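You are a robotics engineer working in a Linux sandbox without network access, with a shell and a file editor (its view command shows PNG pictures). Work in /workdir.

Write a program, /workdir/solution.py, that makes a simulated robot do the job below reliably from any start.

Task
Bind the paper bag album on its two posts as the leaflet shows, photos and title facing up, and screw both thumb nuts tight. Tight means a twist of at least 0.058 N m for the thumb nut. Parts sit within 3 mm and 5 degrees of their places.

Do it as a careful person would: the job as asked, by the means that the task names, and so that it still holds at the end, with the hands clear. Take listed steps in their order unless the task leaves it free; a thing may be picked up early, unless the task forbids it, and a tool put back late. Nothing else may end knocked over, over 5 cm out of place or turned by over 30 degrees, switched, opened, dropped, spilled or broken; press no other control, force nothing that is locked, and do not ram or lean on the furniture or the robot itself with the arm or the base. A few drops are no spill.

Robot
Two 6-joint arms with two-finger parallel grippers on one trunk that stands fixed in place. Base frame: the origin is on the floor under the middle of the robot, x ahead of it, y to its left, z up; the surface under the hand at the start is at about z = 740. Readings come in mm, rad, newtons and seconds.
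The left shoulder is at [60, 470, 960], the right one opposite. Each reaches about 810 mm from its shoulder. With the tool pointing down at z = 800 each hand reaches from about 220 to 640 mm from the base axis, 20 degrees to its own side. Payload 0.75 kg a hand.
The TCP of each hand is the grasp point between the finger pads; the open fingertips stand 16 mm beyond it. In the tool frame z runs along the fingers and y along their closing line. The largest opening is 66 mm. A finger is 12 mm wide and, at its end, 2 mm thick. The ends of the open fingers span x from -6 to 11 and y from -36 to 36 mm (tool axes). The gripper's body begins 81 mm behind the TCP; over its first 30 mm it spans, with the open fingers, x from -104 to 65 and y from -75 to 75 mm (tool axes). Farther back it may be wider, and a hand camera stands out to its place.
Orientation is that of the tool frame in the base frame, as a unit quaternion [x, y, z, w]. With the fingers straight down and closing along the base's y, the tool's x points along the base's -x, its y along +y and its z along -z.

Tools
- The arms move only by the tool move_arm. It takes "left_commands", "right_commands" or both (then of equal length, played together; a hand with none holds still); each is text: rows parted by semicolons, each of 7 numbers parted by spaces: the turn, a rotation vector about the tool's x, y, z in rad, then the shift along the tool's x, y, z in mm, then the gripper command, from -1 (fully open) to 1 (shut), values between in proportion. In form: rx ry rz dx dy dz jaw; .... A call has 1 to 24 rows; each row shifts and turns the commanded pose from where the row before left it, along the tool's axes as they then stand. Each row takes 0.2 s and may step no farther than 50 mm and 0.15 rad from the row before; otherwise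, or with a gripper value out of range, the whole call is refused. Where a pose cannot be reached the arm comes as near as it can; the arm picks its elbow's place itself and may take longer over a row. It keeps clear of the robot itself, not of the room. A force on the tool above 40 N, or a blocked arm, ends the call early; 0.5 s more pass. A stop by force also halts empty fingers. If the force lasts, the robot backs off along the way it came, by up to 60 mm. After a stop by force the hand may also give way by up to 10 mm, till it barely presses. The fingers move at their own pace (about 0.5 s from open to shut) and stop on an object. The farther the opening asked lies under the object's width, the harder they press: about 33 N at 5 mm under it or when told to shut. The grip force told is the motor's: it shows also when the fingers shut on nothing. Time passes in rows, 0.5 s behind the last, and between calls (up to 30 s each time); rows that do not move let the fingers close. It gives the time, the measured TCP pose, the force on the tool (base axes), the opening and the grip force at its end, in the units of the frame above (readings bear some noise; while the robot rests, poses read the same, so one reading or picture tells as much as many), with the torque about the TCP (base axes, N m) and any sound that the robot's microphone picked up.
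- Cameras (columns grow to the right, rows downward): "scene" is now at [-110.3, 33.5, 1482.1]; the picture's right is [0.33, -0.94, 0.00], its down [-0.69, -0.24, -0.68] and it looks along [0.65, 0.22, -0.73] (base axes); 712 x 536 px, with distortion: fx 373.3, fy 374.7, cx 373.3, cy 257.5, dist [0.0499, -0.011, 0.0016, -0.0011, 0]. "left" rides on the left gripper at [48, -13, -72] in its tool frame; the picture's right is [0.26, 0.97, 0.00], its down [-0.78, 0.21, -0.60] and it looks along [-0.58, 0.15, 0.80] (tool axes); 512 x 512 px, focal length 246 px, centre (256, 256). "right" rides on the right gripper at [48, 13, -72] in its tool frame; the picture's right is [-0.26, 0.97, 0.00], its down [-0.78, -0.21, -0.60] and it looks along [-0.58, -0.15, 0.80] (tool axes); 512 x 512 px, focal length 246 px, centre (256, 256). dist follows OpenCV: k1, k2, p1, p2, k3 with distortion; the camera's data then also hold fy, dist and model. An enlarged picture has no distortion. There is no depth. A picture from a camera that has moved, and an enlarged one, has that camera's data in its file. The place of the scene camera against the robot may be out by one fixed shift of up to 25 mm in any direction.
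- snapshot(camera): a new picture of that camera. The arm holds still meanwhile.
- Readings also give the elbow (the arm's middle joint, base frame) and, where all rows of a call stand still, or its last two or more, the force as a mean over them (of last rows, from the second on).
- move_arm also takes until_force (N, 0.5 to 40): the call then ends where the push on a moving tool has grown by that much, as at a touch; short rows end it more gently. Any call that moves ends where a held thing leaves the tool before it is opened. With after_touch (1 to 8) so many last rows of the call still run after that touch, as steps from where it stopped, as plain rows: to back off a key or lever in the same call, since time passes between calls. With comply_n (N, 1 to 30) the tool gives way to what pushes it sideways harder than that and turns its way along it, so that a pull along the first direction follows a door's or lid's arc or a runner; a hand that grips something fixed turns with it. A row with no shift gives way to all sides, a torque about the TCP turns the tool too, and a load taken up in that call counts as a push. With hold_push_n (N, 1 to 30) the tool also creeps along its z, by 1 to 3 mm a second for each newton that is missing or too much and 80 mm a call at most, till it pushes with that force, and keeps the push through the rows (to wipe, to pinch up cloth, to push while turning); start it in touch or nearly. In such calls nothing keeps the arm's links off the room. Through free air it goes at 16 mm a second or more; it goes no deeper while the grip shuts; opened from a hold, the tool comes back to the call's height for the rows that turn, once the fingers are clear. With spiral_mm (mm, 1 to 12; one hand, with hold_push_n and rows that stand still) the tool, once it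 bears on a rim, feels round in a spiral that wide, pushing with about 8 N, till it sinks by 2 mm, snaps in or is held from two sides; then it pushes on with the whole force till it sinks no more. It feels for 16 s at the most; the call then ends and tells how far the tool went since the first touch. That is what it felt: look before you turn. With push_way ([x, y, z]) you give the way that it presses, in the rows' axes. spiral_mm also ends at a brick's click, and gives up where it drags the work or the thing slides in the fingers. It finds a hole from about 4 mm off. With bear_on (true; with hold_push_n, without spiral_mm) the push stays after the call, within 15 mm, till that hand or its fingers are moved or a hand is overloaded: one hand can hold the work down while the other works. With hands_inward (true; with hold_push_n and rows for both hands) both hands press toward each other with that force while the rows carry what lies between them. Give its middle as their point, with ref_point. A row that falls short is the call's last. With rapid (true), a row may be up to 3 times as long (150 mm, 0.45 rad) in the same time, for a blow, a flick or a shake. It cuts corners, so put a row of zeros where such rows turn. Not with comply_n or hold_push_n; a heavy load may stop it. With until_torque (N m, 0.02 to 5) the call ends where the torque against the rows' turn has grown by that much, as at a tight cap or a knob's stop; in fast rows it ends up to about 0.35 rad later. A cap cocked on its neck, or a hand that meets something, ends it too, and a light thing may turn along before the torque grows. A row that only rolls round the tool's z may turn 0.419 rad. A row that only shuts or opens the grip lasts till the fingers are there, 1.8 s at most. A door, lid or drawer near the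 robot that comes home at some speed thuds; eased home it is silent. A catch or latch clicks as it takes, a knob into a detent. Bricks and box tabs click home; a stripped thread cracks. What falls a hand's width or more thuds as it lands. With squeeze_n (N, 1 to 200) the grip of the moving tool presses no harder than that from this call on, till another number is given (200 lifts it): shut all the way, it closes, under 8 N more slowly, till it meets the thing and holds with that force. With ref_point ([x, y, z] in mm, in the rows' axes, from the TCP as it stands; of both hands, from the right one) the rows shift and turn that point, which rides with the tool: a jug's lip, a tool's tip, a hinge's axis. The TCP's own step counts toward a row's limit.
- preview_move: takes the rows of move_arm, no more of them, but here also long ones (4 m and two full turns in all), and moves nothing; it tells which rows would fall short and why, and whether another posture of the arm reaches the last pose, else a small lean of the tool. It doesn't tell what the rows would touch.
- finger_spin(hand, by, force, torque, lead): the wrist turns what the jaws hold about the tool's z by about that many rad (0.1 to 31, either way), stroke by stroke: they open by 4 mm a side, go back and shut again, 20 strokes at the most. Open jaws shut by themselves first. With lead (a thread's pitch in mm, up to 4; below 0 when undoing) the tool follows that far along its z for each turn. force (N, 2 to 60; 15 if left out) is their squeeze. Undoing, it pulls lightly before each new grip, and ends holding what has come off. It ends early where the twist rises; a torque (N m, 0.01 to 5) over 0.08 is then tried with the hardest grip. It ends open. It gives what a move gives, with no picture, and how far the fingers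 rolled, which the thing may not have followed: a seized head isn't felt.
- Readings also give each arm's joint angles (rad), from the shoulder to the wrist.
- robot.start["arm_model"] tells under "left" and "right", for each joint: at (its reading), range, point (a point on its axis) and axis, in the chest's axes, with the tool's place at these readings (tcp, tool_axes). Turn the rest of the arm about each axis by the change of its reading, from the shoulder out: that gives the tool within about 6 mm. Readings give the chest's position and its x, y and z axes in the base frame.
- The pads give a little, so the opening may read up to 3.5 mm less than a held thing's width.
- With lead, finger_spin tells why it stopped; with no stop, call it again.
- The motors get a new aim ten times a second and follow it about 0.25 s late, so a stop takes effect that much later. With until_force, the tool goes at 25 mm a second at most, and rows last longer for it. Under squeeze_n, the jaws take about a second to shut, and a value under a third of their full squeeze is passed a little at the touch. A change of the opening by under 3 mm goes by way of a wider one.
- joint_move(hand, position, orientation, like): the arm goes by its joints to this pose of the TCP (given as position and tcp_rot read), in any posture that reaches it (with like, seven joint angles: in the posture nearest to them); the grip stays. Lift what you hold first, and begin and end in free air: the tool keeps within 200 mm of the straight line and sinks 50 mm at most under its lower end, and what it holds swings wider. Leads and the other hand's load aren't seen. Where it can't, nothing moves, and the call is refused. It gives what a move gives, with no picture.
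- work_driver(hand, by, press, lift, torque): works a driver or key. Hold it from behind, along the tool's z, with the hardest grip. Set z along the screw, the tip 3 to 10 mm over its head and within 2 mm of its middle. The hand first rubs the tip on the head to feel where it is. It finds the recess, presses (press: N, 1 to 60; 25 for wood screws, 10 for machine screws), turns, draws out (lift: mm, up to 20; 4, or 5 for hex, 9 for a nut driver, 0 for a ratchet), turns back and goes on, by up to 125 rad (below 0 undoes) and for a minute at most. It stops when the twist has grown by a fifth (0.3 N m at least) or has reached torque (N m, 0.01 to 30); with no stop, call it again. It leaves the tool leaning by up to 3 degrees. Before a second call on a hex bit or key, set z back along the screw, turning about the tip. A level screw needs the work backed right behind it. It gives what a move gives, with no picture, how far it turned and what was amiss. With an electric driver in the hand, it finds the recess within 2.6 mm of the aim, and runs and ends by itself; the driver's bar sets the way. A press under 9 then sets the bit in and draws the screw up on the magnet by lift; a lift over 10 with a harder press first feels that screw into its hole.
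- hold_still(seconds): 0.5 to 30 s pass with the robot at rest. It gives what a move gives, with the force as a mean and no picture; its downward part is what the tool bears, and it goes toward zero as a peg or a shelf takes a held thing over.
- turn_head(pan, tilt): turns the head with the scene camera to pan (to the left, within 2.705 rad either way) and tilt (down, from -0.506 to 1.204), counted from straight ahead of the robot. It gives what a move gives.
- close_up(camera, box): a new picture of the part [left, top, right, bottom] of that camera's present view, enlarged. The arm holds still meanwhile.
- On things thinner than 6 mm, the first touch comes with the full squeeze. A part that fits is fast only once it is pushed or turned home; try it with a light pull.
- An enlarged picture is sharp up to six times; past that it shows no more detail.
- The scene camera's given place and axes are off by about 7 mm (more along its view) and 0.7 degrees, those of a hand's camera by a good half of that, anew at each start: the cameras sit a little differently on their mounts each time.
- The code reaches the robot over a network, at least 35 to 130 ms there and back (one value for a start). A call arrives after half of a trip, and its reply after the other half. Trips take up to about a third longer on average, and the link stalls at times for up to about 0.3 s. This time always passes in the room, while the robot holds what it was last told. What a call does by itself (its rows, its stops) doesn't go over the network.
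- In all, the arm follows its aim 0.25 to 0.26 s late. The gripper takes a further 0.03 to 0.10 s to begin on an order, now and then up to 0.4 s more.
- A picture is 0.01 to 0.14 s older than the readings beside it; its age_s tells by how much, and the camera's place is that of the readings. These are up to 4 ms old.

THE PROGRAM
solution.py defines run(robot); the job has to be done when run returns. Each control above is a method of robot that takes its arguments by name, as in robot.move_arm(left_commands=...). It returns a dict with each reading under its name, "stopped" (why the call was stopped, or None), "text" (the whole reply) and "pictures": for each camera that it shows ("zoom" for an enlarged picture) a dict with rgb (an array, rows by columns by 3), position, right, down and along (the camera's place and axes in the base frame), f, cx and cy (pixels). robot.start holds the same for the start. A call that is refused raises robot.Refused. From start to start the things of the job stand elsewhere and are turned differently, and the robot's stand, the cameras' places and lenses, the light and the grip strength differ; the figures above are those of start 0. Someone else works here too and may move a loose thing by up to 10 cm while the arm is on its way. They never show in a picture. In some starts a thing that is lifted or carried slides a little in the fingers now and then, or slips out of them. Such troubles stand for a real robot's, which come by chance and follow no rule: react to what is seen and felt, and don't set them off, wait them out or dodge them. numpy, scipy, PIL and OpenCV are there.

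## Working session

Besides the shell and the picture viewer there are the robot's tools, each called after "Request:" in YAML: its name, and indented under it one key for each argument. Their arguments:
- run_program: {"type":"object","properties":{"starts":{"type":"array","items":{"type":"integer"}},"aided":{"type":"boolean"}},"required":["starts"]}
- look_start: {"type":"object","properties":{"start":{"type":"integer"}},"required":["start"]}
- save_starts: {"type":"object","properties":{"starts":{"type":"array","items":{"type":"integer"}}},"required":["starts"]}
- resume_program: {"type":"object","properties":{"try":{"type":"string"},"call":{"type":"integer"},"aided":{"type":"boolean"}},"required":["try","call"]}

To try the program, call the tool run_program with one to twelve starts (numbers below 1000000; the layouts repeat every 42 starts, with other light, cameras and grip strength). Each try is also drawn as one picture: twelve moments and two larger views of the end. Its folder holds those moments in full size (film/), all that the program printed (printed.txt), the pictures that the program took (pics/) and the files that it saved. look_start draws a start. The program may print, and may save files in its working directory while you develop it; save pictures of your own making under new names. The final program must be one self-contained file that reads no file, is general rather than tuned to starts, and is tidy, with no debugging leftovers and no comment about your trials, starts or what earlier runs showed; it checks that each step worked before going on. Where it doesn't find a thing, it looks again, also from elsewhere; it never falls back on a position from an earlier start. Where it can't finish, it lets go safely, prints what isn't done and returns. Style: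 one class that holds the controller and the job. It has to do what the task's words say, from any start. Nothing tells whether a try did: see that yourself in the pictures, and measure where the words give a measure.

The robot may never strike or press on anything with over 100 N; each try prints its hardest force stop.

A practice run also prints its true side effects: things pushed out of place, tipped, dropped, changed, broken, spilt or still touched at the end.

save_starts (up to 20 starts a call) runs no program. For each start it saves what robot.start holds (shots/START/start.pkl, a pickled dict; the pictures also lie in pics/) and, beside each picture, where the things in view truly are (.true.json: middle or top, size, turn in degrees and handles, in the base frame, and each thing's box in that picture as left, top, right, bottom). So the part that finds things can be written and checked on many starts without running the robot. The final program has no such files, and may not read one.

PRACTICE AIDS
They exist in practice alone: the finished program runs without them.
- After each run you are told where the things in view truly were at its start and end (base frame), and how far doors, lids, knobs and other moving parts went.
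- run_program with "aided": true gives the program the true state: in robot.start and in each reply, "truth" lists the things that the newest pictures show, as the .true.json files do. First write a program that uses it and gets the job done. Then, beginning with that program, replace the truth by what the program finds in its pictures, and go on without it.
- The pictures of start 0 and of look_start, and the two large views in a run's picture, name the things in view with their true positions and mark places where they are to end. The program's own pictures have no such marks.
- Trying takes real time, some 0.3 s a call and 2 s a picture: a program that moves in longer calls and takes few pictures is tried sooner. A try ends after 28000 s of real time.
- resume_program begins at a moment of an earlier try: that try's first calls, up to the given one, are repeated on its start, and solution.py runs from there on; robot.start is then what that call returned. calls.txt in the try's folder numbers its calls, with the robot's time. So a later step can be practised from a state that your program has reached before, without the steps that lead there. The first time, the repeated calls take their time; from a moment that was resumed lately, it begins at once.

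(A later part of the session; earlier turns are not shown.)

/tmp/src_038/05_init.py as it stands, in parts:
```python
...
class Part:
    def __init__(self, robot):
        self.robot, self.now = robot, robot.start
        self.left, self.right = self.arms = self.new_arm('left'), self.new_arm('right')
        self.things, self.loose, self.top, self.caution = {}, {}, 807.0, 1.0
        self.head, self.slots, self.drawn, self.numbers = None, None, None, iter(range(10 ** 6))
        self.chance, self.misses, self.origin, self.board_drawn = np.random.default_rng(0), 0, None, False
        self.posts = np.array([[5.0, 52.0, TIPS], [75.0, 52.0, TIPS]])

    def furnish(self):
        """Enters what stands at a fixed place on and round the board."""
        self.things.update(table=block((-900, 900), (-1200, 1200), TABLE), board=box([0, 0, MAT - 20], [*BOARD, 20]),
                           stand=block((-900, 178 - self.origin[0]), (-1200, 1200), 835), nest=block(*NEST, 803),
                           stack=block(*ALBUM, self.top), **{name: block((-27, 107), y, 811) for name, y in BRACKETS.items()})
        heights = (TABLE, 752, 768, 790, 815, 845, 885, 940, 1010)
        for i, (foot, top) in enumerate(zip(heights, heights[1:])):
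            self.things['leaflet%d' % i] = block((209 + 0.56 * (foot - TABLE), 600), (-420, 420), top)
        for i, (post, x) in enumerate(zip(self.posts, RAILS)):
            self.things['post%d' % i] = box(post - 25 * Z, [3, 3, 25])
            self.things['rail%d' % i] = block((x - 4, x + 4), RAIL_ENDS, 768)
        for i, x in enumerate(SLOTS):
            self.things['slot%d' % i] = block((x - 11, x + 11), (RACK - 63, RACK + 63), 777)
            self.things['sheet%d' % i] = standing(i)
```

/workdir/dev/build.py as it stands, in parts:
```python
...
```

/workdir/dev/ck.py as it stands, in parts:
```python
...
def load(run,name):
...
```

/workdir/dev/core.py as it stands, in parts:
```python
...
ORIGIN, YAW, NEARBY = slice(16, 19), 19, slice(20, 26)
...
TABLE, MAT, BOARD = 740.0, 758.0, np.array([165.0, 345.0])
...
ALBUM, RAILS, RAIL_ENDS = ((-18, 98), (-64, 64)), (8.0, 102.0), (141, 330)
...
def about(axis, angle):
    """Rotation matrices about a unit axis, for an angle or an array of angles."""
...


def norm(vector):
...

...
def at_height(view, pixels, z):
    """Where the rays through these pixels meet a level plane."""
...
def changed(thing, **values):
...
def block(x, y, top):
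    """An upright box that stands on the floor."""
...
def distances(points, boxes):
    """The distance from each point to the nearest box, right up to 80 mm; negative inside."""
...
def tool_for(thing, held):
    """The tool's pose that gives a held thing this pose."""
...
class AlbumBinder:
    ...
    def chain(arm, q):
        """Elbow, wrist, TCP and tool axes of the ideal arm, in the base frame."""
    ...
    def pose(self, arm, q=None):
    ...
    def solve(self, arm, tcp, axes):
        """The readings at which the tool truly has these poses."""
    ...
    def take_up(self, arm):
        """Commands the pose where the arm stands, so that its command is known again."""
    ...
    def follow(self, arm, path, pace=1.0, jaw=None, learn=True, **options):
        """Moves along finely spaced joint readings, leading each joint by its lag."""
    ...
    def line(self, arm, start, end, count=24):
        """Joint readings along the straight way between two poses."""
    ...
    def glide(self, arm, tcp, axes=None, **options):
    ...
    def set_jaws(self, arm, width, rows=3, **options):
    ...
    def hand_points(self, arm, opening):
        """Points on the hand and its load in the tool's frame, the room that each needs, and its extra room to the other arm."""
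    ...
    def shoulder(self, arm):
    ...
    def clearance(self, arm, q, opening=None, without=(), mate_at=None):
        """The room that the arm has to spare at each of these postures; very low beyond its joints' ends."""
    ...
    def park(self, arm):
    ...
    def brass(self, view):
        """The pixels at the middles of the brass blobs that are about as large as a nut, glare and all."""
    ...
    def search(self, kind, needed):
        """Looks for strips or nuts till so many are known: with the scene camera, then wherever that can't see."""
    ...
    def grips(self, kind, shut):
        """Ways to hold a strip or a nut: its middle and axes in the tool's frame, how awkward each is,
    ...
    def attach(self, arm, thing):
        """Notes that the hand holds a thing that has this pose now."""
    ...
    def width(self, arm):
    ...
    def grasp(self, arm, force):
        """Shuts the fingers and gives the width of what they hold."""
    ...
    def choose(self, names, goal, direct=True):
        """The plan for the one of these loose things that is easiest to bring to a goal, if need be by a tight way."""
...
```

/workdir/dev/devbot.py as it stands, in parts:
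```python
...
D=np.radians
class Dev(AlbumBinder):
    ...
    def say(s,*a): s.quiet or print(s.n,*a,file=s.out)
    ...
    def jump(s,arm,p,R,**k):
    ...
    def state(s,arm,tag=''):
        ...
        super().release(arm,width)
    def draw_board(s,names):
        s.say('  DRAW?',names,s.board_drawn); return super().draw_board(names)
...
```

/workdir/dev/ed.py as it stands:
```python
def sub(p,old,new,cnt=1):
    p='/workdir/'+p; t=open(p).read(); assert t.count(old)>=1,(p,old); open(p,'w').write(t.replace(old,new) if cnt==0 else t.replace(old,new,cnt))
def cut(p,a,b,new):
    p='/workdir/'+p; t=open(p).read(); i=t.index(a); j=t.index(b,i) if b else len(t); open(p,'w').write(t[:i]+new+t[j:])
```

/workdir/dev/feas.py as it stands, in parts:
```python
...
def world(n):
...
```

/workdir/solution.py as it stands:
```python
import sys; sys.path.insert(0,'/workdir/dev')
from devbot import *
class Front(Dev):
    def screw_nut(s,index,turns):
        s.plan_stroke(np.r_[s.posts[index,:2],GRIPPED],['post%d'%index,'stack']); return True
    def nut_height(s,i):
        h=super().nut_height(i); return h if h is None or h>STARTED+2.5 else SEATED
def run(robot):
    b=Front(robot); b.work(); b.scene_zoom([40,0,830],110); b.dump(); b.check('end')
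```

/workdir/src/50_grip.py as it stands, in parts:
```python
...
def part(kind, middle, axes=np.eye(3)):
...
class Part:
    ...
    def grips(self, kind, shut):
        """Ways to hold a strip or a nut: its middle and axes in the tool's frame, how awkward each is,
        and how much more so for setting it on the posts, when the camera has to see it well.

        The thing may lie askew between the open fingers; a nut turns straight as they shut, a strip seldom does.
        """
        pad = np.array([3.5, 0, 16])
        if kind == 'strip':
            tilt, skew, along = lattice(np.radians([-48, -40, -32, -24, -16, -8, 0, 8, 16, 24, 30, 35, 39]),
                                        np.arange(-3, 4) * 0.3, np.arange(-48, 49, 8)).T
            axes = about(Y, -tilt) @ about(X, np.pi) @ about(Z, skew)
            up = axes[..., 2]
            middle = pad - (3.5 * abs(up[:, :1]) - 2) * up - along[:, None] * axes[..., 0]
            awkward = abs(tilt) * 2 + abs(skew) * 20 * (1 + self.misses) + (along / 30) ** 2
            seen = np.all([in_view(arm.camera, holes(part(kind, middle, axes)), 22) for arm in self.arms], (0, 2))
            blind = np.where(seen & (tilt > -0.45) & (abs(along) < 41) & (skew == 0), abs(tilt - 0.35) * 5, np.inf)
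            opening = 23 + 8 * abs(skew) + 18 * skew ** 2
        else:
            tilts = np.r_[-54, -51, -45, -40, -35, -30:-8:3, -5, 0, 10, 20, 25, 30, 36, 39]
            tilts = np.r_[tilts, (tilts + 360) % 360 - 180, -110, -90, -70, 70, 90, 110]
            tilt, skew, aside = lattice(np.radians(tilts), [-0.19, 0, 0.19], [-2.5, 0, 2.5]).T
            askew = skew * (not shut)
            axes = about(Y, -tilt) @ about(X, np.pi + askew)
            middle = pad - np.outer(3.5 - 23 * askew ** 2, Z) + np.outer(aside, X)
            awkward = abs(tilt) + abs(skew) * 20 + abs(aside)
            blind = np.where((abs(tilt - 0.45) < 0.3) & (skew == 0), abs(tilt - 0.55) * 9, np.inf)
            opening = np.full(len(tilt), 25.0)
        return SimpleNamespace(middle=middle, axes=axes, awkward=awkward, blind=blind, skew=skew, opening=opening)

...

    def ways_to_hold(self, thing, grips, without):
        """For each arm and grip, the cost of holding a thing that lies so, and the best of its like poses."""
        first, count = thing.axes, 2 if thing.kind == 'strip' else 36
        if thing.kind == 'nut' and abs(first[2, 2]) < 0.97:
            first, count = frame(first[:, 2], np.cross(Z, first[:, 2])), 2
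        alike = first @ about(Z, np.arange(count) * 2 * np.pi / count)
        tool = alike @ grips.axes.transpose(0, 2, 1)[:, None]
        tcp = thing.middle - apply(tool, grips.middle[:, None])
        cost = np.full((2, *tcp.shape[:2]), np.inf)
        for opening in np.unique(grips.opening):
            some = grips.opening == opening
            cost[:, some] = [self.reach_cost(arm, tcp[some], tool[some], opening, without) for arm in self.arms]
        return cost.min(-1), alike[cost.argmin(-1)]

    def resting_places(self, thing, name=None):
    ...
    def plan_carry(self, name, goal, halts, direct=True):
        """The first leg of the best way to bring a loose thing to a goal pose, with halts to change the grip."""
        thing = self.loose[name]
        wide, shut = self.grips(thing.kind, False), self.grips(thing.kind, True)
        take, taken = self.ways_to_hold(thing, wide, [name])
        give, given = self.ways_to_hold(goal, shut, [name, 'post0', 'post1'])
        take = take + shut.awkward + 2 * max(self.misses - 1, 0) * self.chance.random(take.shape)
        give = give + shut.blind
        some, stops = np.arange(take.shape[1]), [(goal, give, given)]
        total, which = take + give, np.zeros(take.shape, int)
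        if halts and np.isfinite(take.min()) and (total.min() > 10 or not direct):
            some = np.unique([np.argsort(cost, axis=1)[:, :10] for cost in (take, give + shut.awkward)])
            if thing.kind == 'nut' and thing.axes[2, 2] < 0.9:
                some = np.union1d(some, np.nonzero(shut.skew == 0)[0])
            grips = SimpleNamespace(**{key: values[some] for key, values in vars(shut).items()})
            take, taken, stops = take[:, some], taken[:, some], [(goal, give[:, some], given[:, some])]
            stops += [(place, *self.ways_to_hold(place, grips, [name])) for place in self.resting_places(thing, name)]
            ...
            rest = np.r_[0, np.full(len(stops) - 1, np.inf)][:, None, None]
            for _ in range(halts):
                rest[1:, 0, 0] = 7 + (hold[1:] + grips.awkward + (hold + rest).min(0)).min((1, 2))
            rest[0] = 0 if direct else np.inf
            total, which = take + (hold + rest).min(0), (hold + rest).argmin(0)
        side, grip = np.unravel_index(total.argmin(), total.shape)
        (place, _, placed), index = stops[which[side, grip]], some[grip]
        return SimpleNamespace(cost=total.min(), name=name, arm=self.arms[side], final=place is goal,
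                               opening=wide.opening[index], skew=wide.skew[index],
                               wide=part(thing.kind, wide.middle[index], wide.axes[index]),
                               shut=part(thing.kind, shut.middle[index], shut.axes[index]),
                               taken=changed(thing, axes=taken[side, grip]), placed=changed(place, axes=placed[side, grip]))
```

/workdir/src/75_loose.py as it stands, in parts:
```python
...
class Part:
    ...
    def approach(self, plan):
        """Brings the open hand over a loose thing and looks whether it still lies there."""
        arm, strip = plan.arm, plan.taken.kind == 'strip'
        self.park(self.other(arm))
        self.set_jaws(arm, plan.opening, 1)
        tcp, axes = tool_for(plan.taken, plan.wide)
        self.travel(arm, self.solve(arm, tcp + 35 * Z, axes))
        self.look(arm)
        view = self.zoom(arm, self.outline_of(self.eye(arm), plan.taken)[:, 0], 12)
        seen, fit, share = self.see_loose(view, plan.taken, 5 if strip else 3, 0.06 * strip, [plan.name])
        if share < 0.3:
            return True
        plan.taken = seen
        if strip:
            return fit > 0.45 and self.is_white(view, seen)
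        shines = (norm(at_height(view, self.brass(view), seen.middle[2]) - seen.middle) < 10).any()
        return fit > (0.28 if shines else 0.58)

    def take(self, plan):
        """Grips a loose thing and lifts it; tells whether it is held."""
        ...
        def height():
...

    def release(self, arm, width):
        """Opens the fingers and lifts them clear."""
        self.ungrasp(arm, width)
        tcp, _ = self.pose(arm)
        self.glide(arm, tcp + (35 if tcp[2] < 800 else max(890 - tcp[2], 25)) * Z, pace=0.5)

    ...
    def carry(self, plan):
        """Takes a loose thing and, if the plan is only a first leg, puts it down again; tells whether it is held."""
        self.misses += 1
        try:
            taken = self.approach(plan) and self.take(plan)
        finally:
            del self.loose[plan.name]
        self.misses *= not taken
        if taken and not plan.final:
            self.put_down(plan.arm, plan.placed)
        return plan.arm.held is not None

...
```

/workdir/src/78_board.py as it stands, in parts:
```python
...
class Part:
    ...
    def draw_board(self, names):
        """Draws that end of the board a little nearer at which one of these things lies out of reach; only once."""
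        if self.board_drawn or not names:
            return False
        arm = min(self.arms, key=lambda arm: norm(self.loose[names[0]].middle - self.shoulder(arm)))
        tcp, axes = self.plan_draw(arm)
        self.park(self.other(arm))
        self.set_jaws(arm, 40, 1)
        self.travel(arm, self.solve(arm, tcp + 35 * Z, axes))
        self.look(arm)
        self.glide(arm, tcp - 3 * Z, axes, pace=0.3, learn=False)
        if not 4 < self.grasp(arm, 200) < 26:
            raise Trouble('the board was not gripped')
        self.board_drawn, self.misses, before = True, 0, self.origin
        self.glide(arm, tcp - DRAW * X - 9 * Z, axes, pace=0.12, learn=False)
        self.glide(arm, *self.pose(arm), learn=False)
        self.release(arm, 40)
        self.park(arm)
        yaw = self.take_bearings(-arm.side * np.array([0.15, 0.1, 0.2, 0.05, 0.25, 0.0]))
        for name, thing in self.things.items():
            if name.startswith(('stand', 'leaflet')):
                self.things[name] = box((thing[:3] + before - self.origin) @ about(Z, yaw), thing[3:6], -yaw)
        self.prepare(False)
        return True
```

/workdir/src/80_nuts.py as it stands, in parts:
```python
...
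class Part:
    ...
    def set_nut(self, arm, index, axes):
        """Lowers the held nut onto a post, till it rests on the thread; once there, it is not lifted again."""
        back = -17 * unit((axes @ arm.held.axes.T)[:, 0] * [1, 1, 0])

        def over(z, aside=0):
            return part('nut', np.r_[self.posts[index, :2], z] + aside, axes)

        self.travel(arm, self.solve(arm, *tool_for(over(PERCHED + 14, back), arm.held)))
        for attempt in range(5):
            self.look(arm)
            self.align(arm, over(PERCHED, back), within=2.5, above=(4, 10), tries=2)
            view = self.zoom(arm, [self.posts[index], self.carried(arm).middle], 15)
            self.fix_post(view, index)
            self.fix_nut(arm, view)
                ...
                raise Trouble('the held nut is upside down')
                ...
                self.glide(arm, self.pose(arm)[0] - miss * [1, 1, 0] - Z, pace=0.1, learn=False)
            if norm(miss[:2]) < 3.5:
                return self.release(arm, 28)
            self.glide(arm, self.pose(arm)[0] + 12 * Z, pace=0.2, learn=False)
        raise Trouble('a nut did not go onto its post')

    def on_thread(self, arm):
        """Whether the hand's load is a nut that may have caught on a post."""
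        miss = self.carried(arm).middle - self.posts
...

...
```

```bash
cd /workdir; cat > /tmp/t30.py <<'EOF'
import re,glob,numpy as np
rows=[]
for f in sorted(glob.glob('runs/03[5789]_*/out.txt')):
    L=open(f).read().split('\n'); cur=[]; idx=None
    for l in L:
        m=re.search(r'STEP fasten \((\d)',l)
        if m: idx=int(m[1]); cur=[]
        if 'held nut' in l and idx is not None:
            v=np.array(re.findall(r'-?\d+\.\d*',l.split('rel')[1]),float).reshape(2,3)[idx]; cur.append(v)
        if 'nut height' in l and cur:
            rows.append((f[5:17],idx,len(cur),cur[-1],l.split('height')[1][:7])); cur=[]
print(len(rows), np.bincount([r[2] for r in rows]), np.percentile([r[3][2] for r in rows],[0,10,50,90,100]))
for r in rows:
    if r[2]>3 or r[3][2]>4.6 or 'None' in r[4]: print(*r)
EOF
python3 /tmp/t30.py; awk '$1>=440 && $1<=530' runs/039_start402/out.txt | cut -c1-200 | grep -v "look\|squares\|TRUTH" | head -50
```

```text
96 [ 0  0 84  5  2  5] [0.44  2.42  3.005 3.625 7.69 ]
035_start130 0 2 [0.43 0.68 4.81]  851.47
037_start199 0 2 [-0.31  0.55  4.79]  852.40
037_start207 1 4 [0.78 0.92 4.79]  852.55
038_start226 1 5 [ 0.63 -0.01  5.54]  853.29
038_start232 1 4 [ 0.03 -0.17  3.66]  853.40
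038_start274 0 5 [-0.24  0.24  6.84]  853.72
039_start423 1 5 [ 1.2  -0.91  3.06]  853.60
039_start423 0 5 [ 0.   -1.43  5.4 ]  None [
039_start423 0 5 [0.32 1.16 7.69]  852.95
039_start482 1 3 [ 0.05 -0.61  5.  ]  852.55
442   holes fit 0.47 moved [-0.59  1.87 -0.17 -0.58  2.26 -0.17] rel [  0.52 -12.01  25.11   0.36 -11.72  25.1 ]
445   settle 0.87 in 3
446   holes fit 0.34 moved [ 0.27 -0.08  0.15  0.27 -0.33  0.21] rel [ 1.73  0.8  13.8   1.56  0.6  14.33]
447   holes fit 0.37 moved [ 0.37 -0.12  0.73  0.37 -0.29  0.91] rel [ 1.83  0.75 14.38  1.66  0.64 15.03]
448   holes fit 0.36 moved [ 39.63   8.08  -0.49  44.85 -19.15   3.64] rel [ 1.87  0.87 14.14  1.7   0.72 14.78]
449   holes fit 0.21 moved [-16.48 -11.63  -5.64 -12.87  -1.43 -11.21] rel [ 24.27 -18.42   9.33  21.9  -35.08   8.09]
450   holes fit 0.17 moved [ 16.64   0.28  28.69  27.94 -14.65  28.47] rel [-54.08 -29.5   46.41 -63.62   5.53  39.32]
451   holes fit 0.21 moved [-49.75   9.27  -7.83 -38.    23.47 -12.39] rel [ 24.17 -19.71  10.52  13.98 -54.94  13.48]
452   settle 0.50 in 1
455   holes fit 0.43 moved [-0.04  0.49  1.48 -0.04  0.51  1.83] rel [0.93 0.61 1.4  0.76 0.38 1.47]
457   settle 0.89 in 1
458   holes fit 0.40 moved [-0.13 -0.61 -2.2  -0.13 -0.7  -2.71] rel [ 1.41  0.34 10.54  1.25  0.29 10.75]
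459   holes fit 0.46 moved [-0.12 -0.43 -1.8  -0.12 -0.48 -2.21] rel [ 1.42  0.52 10.94  1.26  0.52 11.24]
460   settle 0.39 in 1
463   holes fit 0.51 moved [-0.25 -0.07  0.19 -0.25  0.13  0.2 ] rel [-1.09  2.72  2.11 -1.25  3.57  2.3 ]
464   settle 0.94 in 0
465   holes fit 0.40 moved [ 0.63 -0.16  0.19  0.63 -0.32  0.26] rel [ 1.46 -0.08  8.33  1.29 -0.28  8.3 ]
466   holes fit 0.46 moved [ 0.54 -0.07  0.43  0.53 -0.23  0.55] rel [ 1.36  0.02  8.57  1.2  -0.19  8.59]
469   settle 0.31 in 3
472   holes fit 0.46 moved [-0.55  0.25  0.72 -0.55  0.54  0.85] rel [2.52 0.45 2.12 2.36 0.58 2.29]
474   settle 0.50 in 1
475   holes fit 0.38 moved [ 0.42 -0.16 -1.29  0.42 -0.36 -1.55] rel [0.6  0.85 8.78 0.43 0.42 8.77]
476   holes fit 0.49 moved [ 0.48  0.05 -0.68  0.48 -0.14 -0.8 ] rel [0.66 1.06 9.39 0.49 0.64 9.53]
476   settle 0.25 in 0
479   holes fit 0.44 moved [-0.24  0.26  0.33 -0.24  0.16  0.43] rel [1.88 1.02 1.59 1.71 0.84 2.05]
481   settle 0.59 in 1
482   holes fit 0.41 moved [ 0.05 -0.85 -0.5   0.05 -0.62 -0.67] rel [ 1.33  0.62 10.89  1.17  0.58 10.88]
483   holes fit 0.47 moved [ 0.33 -0.69 -0.48  0.33 -0.53 -0.63] rel [ 1.61  0.78 10.91  1.44  0.67 10.92]
484   settle 0.40 in 1
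487   holes fit 0.43 moved [-0.49  0.4   0.38 -0.49  0.36  0.47] rel [-0.38  2.04  1.44 -0.54  2.3   1.9 ]
488 TROUBLE RuntimeError('the holes did not go onto the posts') thread:1580 < bind_sheet:1610
495 STEP bind_sheet (4, 1) t 707.7 real 806
498   posts fit 0.59 [ 4.88 52.83 75.02 52.48]
498   uppermost strip
502   holes fit 0.77 moved [-0.36 -0.2  -0.86 -0.36 -0.18 -1.04] rel [ -0.33 -15.05  24.72  -0.47 -14.97  24.52]
503   settle 1.56 in 1
504   holes fit 0.58 moved [ 0.5  -0.45  0.27  0.51 -0.69  0.35] rel [ 1.4  -0.96 12.95  1.27 -0.45 13.14]
505   settle 0.40 in 1
508   holes fit 0.57 moved [-0.01 -0.17  0.6  -0.    0.3   0.65] rel [-0.32 -0.27 -0.98 -0.46 -0.1  -1.15]
509   jaws 14 -> 14.4 0.3 dt 1.1
511   posts fit 0.55 [ 4.6  51.64 74.56 51.78]
511   uppermost cover
511 CHECK bind_sheet4
511 STEP fasten (1, 0) t 725.3 real 832
511   plan nut35 left 0.8 final [-133.72  -29.9   764.5 ] tool [-0.25 -0.43 -0.87] skew 0.00
514   jaws 25.0 -> 24.8 0.0 dt 2.0
517   loose fit 0.43 share 1.00 [-133.72  -29.9   764.5 ] moved [0. 0. 0.] 0.0
518   settle 0.84 in 0
519   settle 0.50 in 0
521   jaws 0 -> 17.2 14.0 dt 1.2
```

```bash
cd /workdir; cat > /tmp/t31.py <<'EOF'
import sys,glob,pickle; sys.path.insert(0,'/workdir/dev')
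from feas import *
b=world(20); b.caution=1
S=block((-900,178),(-1200,1200),835)
stop=[];free=[]
for f in sorted(glob.glob('/workdir/runs/03[5789]_*/log.pkl')):
    for n,c,k,r,a in pickle.load(open(f,'rb')):
        if c!='move_arm': continue
        arm=b.left if 'left_commands' in k else b.right
        q=np.array(r[arm.name+'_joint angles'])[[0,1,3,4,5,6]]; _,_,tcp,axes=b.chain(arm,q)
        if tcp[2]>900 and 'body' not in r['text']: continue
        P=tcp+b.hand_points(arm,25)[0]@axes.T; d=distances(P,S); i=d.argmin()
        (stop if "robot's body" in r['text'] else free).append((round(float(d[i]),1),f[14:26],n,P[i].round(),((P[i]-tcp)@axes).round()))
for s in sorted(stop,key=lambda s:s[0])[::4]+sorted(stop,key=lambda s:s[0])[-1:]: print('stop',*s)
seen=set()
for s in sorted(free,key=lambda s:s[0]):
    if s[1] not in seen and len(seen)<12: seen.add(s[1]); print('free',*s)
EOF
python3 /tmp/t31.py
```

```text
stop -10.1 039_start440 542 [168. -23. 823.] [-116.  -22.  -97.]
stop -8.4 039_start440 562 [170. -24. 820.] [-116.  -22.  -97.]
stop -1.6 039_start440 360 [168.  58. 833.] [-116.   22. -119.]
stop -1.1 039_start440 481 [168.  59. 834.] [-116.   22. -119.]
stop -0.6 039_start440 459 [168.  57. 834.] [-116.   22. -120.]
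stop -0.4 039_start440 434 [167.  57. 835.] [-116.   22. -120.]
stop 0.4 039_start440 475 [178.  57. 821.] [-116.   22.  -97.]
stop 1.8 039_start440 354 [180.  59. 820.] [-116.   22.  -97.]
free -11.8 039_start482 190 [ 166. -113.  820.] [-116.  -22. -142.]
free -10.5 039_start440 174 [ 167. -115.  817.] [-116.  -22. -142.]
free -4.8 037_start207 296 [169. -10. 830.] [-116.  -22. -142.]
free -2.5 037_start199 300 [167.  11. 833.] [-116.  -22. -142.]
free -0.4 037_start206 188 [174. -53. 835.] [ -24.   26. -200.]
free 0.5 035_start146 332 [178. -19. 828.] [-116.  -22. -142.]
free 3.1 035_start128 131 [181. -17. 833.] [ -24.   26. -200.]
free 5.5 039_start436 308 [183. -49. 837.] [-116.   22.  -97.]
free 7.0 038_start321 403 [185. -53. 833.] [-116.  -22. -120.]
free 8.1 035_start134 352 [179. -27. 843.] [-116.  -22. -142.]
free 9.4 038_start279 468 [187. -53. 834.] [-116.  -22. -119.]
free 11.6 038_start226 419 [189. -50. 837.] [-116.   22.  -97.]
```

```bash
cd /workdir; python3 - <<'EOF'
import glob,re
for f in sorted(glob.glob('runs/039_*/out.txt')):
    L=open(f).read().split('\n')
    for i,l in enumerate(L):
        if re.search(r'skew -?0\.[1-9]',l):
            j=next((k for k in range(i+1,len(L)) if '  plan' in L[k]),len(L)); seg=L[i:j]
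            print(f[14:17],l.split()[2],l.split()[-1],[x.split('->')[1].split()[:2] for x in seg if 'jaws 0' in x][:1],[w for w in ('slipped','MISSED','NOT THERE') if any(w in x for x in seg)])
EOF
python3 dev/sv.py 2>&1 | tail -1; cat dev/sv.py; ls runs/039_start486 | grep "^v01[01]"
```

```text
402 nut12 -0.19 [['16.8', '13.1']] ['slipped']
402 nut28 -0.19 [] ['NOT THERE']
402 nut34 -0.19 [['17.6', '14.3']] []
405 strip20 0.60 [['20.6', '11.8']] ['slipped']
405 strip21 0.30 [['15.4', '12.1']] []
410 strip9 -0.60 [['21.4', '13.0']] ['slipped']
410 strip13 -0.30 [['16.6', '12.9']] []
411 strip10 -0.30 [['15.2', '13.1']] []
423 nut6 0.19 [['16.5', '13.1']] []
439 strip15 -0.30 [['15.3', '12.0']] []
440 strip7 0.90 [['16.6', '12.7']] ['slipped']
440 strip14 0.90 [['16.8', '11.9']] ['slipped']
440 strip17 0.60 [['15.3', '13.3']] []
444 nut12 -0.19 [['13.5', '12.8']] ['slipped']
447 strip22 0.60 [['22.1', '13.1']] ['slipped']
447 strip23 0.60 [['15.3', '12.8']] []
482 strip10 0.90 [['16.1', '11.5']] ['slipped']
486 nut11 -0.19 [['14.3', '12.4']] ['slipped']
486 nut27 -0.19 [['17.0', '13.4']] []
IndexError: list index out of range
import sys,glob,pickle
sys.path.insert(0,'/workdir/dev')
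from show import *
run=glob.glob('/workdir/runs/%s*'%sys.argv[1])[0]
fs=[f for a in sys.argv[4:] for f in sorted(glob.glob(run+'/v%s*.pkl'%(a.zfill(4) if a.isdigit() else a)))]
tile([label(pickle.load(open(f,'rb')).rgb,f.split('/')[-1][1:-4]) for f in fs],int(sys.argv[2]),scale=float(sys.argv[3]))
v0100_scene.pkl
v0101_scene.pkl
v0104_left.pkl
v0105_leftz.pkl
v0116_scene.pkl
```

```bash
cd /workdir; python3 - <<'EOF'
import glob,re,numpy as np
R={'nut':[],'str':[]}
for f in sorted(glob.glob('runs/03[4-9]_*/out.txt')):
    L=open(f).read().split('\n')
    for i,l in enumerate(L):
        if '  plan' in l:
            j=next((k for k in range(i+1,len(L)) if '  plan' in L[k] or 'CHECK' in L[k]),len(L)); seg=L[i:j]
            w=[float(x.split('->')[1].split()[0]) for x in seg if 'jaws 0' in x][:1]
            if w: R[l.split()[2][:3]].append((w[0],f[5:17],l.split()[0],l.split()[-1],[w for w in ('slipped','MISSED') if any(w in x for x in seg)]))
for k,r in R.items():
    w=np.array([x[0] for x in r]); print(k,len(w),np.percentile(w,[2,10,50,90,98]))
for x in sorted(R['nut']):
    if x[0]<16.2 or x[0]>18 or x[4]: print(*x)
EOF
```

```text
nut 157 [12.972 16.5   17.2   17.7   17.8  ]
str 284 [15.    15.1   15.3   15.95  20.872]
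0.0 034_start106 723 0.00 ['MISSED']
5.9 038_start226 142 0.38 []
5.9 039_start440 492 0.00 []
12.9 038_start318 104 0.19 ['slipped']
13.5 039_start444 107 -0.19 ['slipped']
14.0 038_start226 93 0.38 ['slipped']
14.3 039_start486 101 -0.19 ['slipped']
14.6 038_start276 144 0.19 ['slipped']
15.4 038_start226 68 0.38 ['slipped']
15.6 038_start226 118 0.38 ['slipped']
16.5 038_start226 44 0.38 ['slipped']
16.8 039_start402 118 -0.19 ['slipped']
17.7 038_start226 498 0.00 ['slipped']
18.7 034_start87/ 38 0.38 []
19.0 038_start213 42 0.38 []
```

```bash
cd /workdir; cp /tmp/src_038/50_grip.py /tmp/src_038/75_loose.py src/; cat > /tmp/e2.py <<'EOF'
import sys; sys.path.insert(0,'/workdir/dev')
from ed import *
G='src/50_grip.py'; L='src/75_loose.py'
sub(G,"abs(skew) * 15 * (1 + 2 * self.misses)","abs(skew) * 20")
sub(G,"np.arange(-2, 3) * 0.19","[-0.19, 0, 0.19]")
sub(G,"""                               opening=wide.opening[index], wide=part(thing.kind, wide.middle[index], wide.axes[index]),
""","""                               opening=wide.opening[index], skew=wide.skew[index],
                               wide=part(thing.kind, wide.middle[index], wide.axes[index]),
""")
sub(G,"def ways_to_hold(self, thing, grips, without):","def ways_to_hold(self, thing, grips, without, shunned=()):")
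sub(G,"""        return cost.min(-1), alike[cost.argmin(-1)]
""","""        for axes in shunned:
            cost += 5 * np.exp(((tool * axes).sum((-2, -1)) - 3) / 0.15)
        return cost.min(-1), alike[cost.argmin(-1)]
""")
sub(G,"self.ways_to_hold(thing, wide, [name])","self.ways_to_hold(thing, wide, [name], self.misses)")
sub(G,"""        take = take + shut.awkward + 2 * max(self.misses - 1, 0) * self.chance.random(take.shape)
        give = give + shut.blind
""","""        take, give = take + shut.awkward, give + shut.blind
""")
sub(L,"""        return fit > 0.28 and (norm(at_height(view, self.brass(view), seen.middle[2]) - seen.middle) < 10).any()
""","""        shines = (norm(at_height(view, self.brass(view), seen.middle[2]) - seen.middle) < 10).any()
        return fit > (0.28 if shines else 0.58)
""")
sub(L,"""        if height() > 8 or not 12 < self.grasp(arm, 14) < (17.3 if thing.kind == 'strip' else 23):
            self.release(arm, plan.opening)
            return False
""","""        width, (least, most) = self.grasp(arm, 14) if height() < 8 else 0, WIDTHS[thing.kind]
        if not least < width < most:
            if width > 10 and plan.skew:
                self.drag(plan)
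            self.release(arm, plan.opening)
            return False
""")
sub(L,"""    def release(self, arm, width):
""","""    def drag(self, plan):
        \"\"\"Slides a thing that is held too poorly to be lifted a little way, toward the arm if there is room.\"\"\"
        arm, (tcp, axes) = plan.arm, self.pose(plan.arm)
        goals = tcp + 40 * about(Z, np.arange(24) * np.pi / 12)[..., 0]
        self.attach(arm, plan.taken)
        room = [self.clearance(arm, self.line(arm, (tcp + 4 * Z, axes), (goal + 4 * Z, axes), 6), 20, [plan.name]).min()
                for goal in goals]
        arm.held = None
        self.glide(arm, goals[(norm(goals - self.shoulder(arm)) - 8 * np.minimum(room, 3)).argmin()], pace=0.15, learn=False)

    def release(self, arm, width):
""")
sub(L,"""        self.misses += 1
""","""        self.misses.append(tool_for(plan.taken, plan.wide)[1])
""")
sub(L,"""        self.misses *= not taken
        if taken and not plan.final:
""","""        if taken:
            self.misses.clear()
        if taken and not plan.final:
""")
sub(L,"self.misses > 3","len(self.misses) > 2",0)
sub(L,"#FUNC\n","# Between which readings of the opening a thing is held well.\nWIDTHS = {'strip': (12, 17.3), 'nut': (15.8, 23)}\n#FUNC\n")
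sub('src/78_board.py',"True, 0, self.origin","True, [], self.origin")
sub('src/05_init.py',"default_rng(0), 0, None","default_rng(0), [], None")
sub('src/05_init.py',"178 - self.origin[0]), (-1200, 1200), 835)","192 - self.origin[0]), (-1200, 1200), 847)")
sub('src/80_nuts.py',"""            if norm(miss[:2]) < 3.5:
                return self.release(arm, 28)
""","""            if norm(miss[:2]) < 3.5:
                if miss[2] > 2.2:
                    self.stir(arm, -miss * [1, 1, 0])
                return self.release(arm, 28)
""")
sub('src/80_nuts.py',"""    def on_thread(self, arm):
""","""    def stir(self, arm, shift):
        \"\"\"Moves the held nut round a small circle, pressing lightly, so that it sinks if it is perched on the post's tip.\"\"\"
        tcp, axes = self.pose(arm)
        circle = np.vstack([about(Z, np.linspace(0, 8, 30)) @ (1.8 * X), np.zeros(3)])
        self.follow(arm, self.solve(arm, tcp + shift + circle - 2.5 * Z, axes + np.zeros((31, 1, 1))), 0.03, learn=False)

    def on_thread(self, arm):
""")
sub('dev/devbot.py',"    def draw_board(s,names):","""    def drag(s,plan):
        p=s.pose(plan.arm)[0]; super().drag(plan); s.say('  DRAGGED',s.pose(plan.arm)[0]-p,s.width(plan.arm))
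    def stir(s,arm,shift):
        p=s.pose(arm)[0]; super().stir(arm,shift); s.say('  STIRRED',s.pose(arm)[0]-p,s.width(arm))
    def draw_board(s,names):""")
EOF
python3 /tmp/e2.py; grep -n "misses" src/*.py | cut -c1-150; python3 dev/build.py; cd /tmp; pkill -f feas.py; (timeout 500 python3 /workdir/dev/feas.py 0 1 2 4 6 7 8 9 10 11 12 13 14 15 17 18 > /tmp/f1.txt 2>&1 &); timeout 500 python3 /workdir/dev/feas.py 20 21 23 26 28 29 30 31 35 36 37 38 39 41 22 > /tmp/f2.txt 2>&1; sleep 45; cat /tmp/f1.txt /tmp/f2.txt | cut -c1-200
```

```text
src/05_init.py:15:        self.chance, self.misses, self.origin, self.board_drawn = np.random.default_rng(0), [], None, False
src/20_see.py:49:            misses = np.concatenate([p - places, turn_of(R @ frames.swapaxes(-1, -2))], -1)
src/20_see.py:50:            slope, noise = (misses[0] - misses[1:]).transpose(1, 2, 0) / 1e-3, noises.copy()
src/20_see.py:54:            miss, slope = apply(whiten, misses[0]), whiten @ slope
src/20_see.py:59:                misses = np.array([arm.tips - self.fingertips(arm, state) for state in arm.state + NUDGES]) / 1.2
src/20_see.py:60:                miss, slope = np.r_[miss, misses[0].ravel()], np.vstack([slope, (misses[0] - misses[1:]).reshape(26, -1).T / 1e-3])
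src/50_grip.py:96:        take, taken = self.ways_to_hold(thing, wide, [name], self.misses)
src/75_loose.py:99:        self.misses.append(tool_for(plan.taken, plan.wide)[1])
src/75_loose.py:105:            self.misses.clear()
src/75_loose.py:117:            if (plan is None or len(self.misses) > 2) and self.draw_board(names if plan is None else [plan.name]):
src/75_loose.py:135:            if (plan is None or len(self.misses) > 2) and self.draw_board(hemmed):
src/78_board.py:43:        self.board_drawn, self.misses, before = True, [], self.origin
0 [465 180] sL1/16 sL1/16 sL1/16 sL1/16 nL1/30 nL9/36 27s
1 [465 180] sL1/16 sL1/16 sL1/16 sL1/8 nL1/30 nL1/30 29s
2 [415 130] sL1/16 sL1/16 sL1/16 sL2/8 nL1/30 nL1/30 34s
4 [465 -20] sL2/24 sL2/24 sL2/24 sR7/35 nL1/30 nR1/30 22s
6 [515  30] sL1/24 sL2/24 sL3/24 sR17/-32k0.3*[ 119 -116  760]-139 sL1/24 nL1/30 nL1/30 15s
7 [465 130] sL1/16 sL1/16 sL1/16 sL1/16 nL1/30 nL4/10 32s
8 [465  80] sL1/16 sL1/16 sL2/8 sL3/16 nL1/30 nR8/20* nL1/30 34s
9 [515  30] sL1/24 sL1/24 sL1/24 sL1/24 nL3/30 nR8/-21* nL1/30 23s
10 [415 130] sL1/16 sL1/16 sL1/16 sL2/16 nL1/30 nL14/0* nL1/30 50s
11 [465 180] sL1/16 sL1/16 sL1/16 sL1/16 nL1/30 nL1/30 34s
12 [465 180] sL1/16 sL1/16 sL1/16 sL2/0 nL1/30 nL10/10 36s
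13 [465  30] sL1/16 sL1/16 sL2/16 sL2/8 nL1/30 nL1/30 21s
14 [465 -70] sR2/24 sL4/39 sL8/39 sR13/-8* sR2/30 nR1/30 nL5/25 21s
20 [465 -20] sL2/24 sL2/24 sR9/39 sR31/-32k0.9*!-0.6[155 -41 760]93 sL2/24 nL1/30 nL1/30 18s
21 [515  80] sL1/16 sL1/16 sL1/16 sL1/16 nL1/30 nL1/30 16s
23 [465  30] sL1/16 sL1/16 sL1/16 sL1/16 nL1/30 nL1/30 22s
26 [465  80] sL1/16 sL1/16 sL1/16 sL1/16 nL1/30 nL1/30 22s
28 [465  80] sL1/16 sL1/16 sL6/-8 sL6/30 nL1/30 nL1/30 24s
29 [465  80] sL1/16 sL1/16 sL1/16 sL8/8 nL1/30 nL1/30 22s
30 [465 -20] sL2/24 sL2/24 sL3/16 sL4/24 nL1/30 nL1/30 19s
31 [465 130] sL1/16 sL1/16 sL1/16 sL1/16 nL1/30 nL1/30 29s
35 [465  30] sL1/16 sL1/16 sL1/16 sL4/-8 nL1/30 nL1/30 18s
36 [465  80] sL1/16 sL1/16 sL1/16 sR11/24* sL1/16 nL1/30 nL1/30 19s
37 [415  80] sL1/16 sL1/16 sL1/16 sL1/16 nL1/30 nL2/25 28s
38 [415  80] sL1/16 sL1/16 sL1/16 sL2/8 nL1/30 nL1/30 34s
39 [465  80] sL1/16 sL1/16 sL1/16 sL1/16 nL1/30 nL1/30 27s
41 [465 -20] sL2/24 sL2/24 sL2/24 sL6/24 nL1/30 nL1/30 21s
22 [515  30] sL1/24 sL6/-16 sL8/24k-0.3 sR19/-48k-0.3*[  88 -126  760]-11 sL1/24 nL1/30 nL9/-70* nL1/30 28s
```

```bash
cd /workdir; python3 - <<'EOF'
import sys; sys.path.insert(0,'/workdir/dev')
from ed import *
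sub('src/78_board.py',"""        if self.board_drawn or not names:
            return False
        arm = min(self.arms, key=lambda arm: norm(self.loose[names[0]].middle - self.shoulder(arm)))
""","""        far = [self.loose[name].middle for name in names if (self.loose[name].middle > [60, -400, MAT]).all()]
        if self.board_drawn or not far:
            return False
        arm = min(self.arms, key=lambda arm: norm(far[0] - self.shoulder(arm)))
""")
EOF
python3 dev/build.py; python3 dev/build.py solution.py; python3 -m pyflakes solution.py 2>&1 | head; timeout 500 python3 dev/dry2.py 6 2>&1 | tail -3 | cut -c1-200
cat > /tmp/t32.py <<'EOF'
import sys; sys.path.insert(0,'/workdir/dev')
from feas import *
for n,dx,dy,yaw in ((24,-34,3,5),(27,-32,-9,-5),(20,0,0,0),(32,0,0,0),(3,0,0,0),(17,0,0,0)):
    b=world(n); kind='strip' if n in (27,20,32) else 'nut'
    name=max([k for k,t in b.loose.items() if t.kind==kind],key=lambda k:b.loose[k].middle[0]); t=b.loose[name]
    if kind=='strip':
        for i in range(4): del b.things['sheet%d'%i]
        b.things['stack']=block(*ALBUM,838)
    b.loose={name:t}; goal=part('strip',[40,52,846]) if kind=='strip' else part('nut',[75,52,853])
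    for a in b.arms: a.state[ORIGIN]+=[dx,dy,0]; a.state[YAW]+=D(yaw); b.take_up(a); b.park(a)
    b.say=lambda *a:0
    p=b.choose([name],goal,kind=='strip')
    if p is None: print(n,'none'); continue
    tcp,axes=tool_for(p.taken,p.wide); b.set_jaws(p.arm,p.opening); b.jump(p.arm,tcp,axes); b.say=lambda *a:print(n,t.middle,p.arm.name,p.skew,*a); b.drag(p)
    d=b.pose(p.arm)[0]-tcp; b.say=lambda *a:0; b.loose[name]=changed(t,middle=t.middle+d*[1,1,0]); p=b.choose([name],goal,kind=='strip'); print('   then',p and (p.cost,p.skew))
EOF
timeout 400 python3 /tmp/t32.py
```

```text
python3.13: No module named pyflakes
156   plan nut5 left 0.8 final [ 10.  128.  764.5] tool [-0.08 -0.49 -0.87] skew 0.00
171   stroke left 90 [ 0.34  0.03 -0.94]
calls 178
24 [119.  -12.  764.5] left -0.19   DRAGGED [-0. 40. -0.] 65.9
   then (np.float64(13.842767202878958), np.float64(-0.19))
27 [ 145. -100.  760.] right 0.6   DRAGGED [-40.  -0.  -0.] 66.0
   then (np.float64(15.60663990040543), np.float64(0.3))
20 [155. -41. 760.] right 0.8999999999999999   DRAGGED [-40.  -0.  -0.] 66.0
   then None
32 [156. 275. 760.] left -0.6   DRAGGED [-28.29  28.28  -0.  ] 66.0
   then (np.float64(10.427251154366692), np.float64(-0.3))
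3 [199.  -42.  746.5] left 0.19   DRAGGED [-0. 40. -0.] 66.1
   then (np.float64(32.15341007933879), np.float64(0.19))
17 [145.   16.  764.5] right 0.19   DRAGGED [ -0. -40.  -0.] 66.0
   then (np.float64(8.253258844046703), np.float64(0.0))
```

```bash
cd /workdir; python3 - <<'EOF'
import sys; sys.path.insert(0,'/workdir/dev')
from ed import *
cut('src/75_loose.py',"    def drag(self, plan):","    def release(self",'''    def drag(self, plan):
        """Slides a thing that is held too poorly to be lifted a little way, to where it can be gripped better."""
        arm, (tcp, axes), thing = plan.arm, self.pose(plan.arm), plan.taken
        shifts = about(Z, np.arange(12) * np.pi / 6) @ (40 * X)
        self.attach(arm, thing)
        ways = [self.line(arm, (tcp + 4 * Z, axes), (tcp + 4 * Z + shift, axes), 6) for shift in shifts]
        room = np.minimum([self.clearance(arm, way, 20, [plan.name]).min() for way in ways], 2)
        arm.held, grips = None, self.grips(thing.kind, False)
        costs = [(self.ways_to_hold(changed(thing, middle=thing.middle + shift), grips, [plan.name])[0] + grips.awkward).min()
                 if free > room.max() - 3 else np.inf for shift, free in zip(shifts, room)]
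        if np.isfinite(min(costs)):
            self.glide(arm, tcp + shifts[np.argmin(costs)], pace=0.15, learn=False)

''')
EOF
python3 dev/build.py; time timeout 500 python3 /tmp/t32.py
```

```text
24 [119.  -12.  764.5] left -0.19   DRAGGED [20.   34.64 -0.  ] 65.9
   then (np.float64(13.538257601113592), np.float64(0.0))
27 [ 145. -100.  760.] right 0.6   DRAGGED [-40.  -0.  -0.] 66.0
   then (np.float64(15.60663990040543), np.float64(0.3))
20 [155. -41. 760.] right 0.8999999999999999   DRAGGED [0. 0. 0.] 66.0
   then (np.float64(31.017716892574214), np.float64(0.8999999999999999))
32 [156. 275. 760.] left -0.6   DRAGGED [-20.    34.64  -0.  ] 66.0
   then (np.float64(11.317137075737598), np.float64(-0.3))
3 [199.  -42.  746.5] left 0.19   DRAGGED [-0. 40. -0.] 66.1
   then (np.float64(32.15341007933879), np.float64(0.19))
17 [145.   16.  764.5] right 0.19   DRAGGED [ -0. -40.  -0.] 66.0
   then (np.float64(8.253258844046703), np.float64(0.0))
real	0m59.017s
user	0m57.762s
sys	0m1.432s
```

```bash
cd /workdir; python3 dev/build.py solution.py; python3 -c "import solution; print(len(open('solution.py').read().split('\n')))"; cp solution.py /tmp/sol_040.py; cp -r src /tmp/src_040
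```

```text
2053
```

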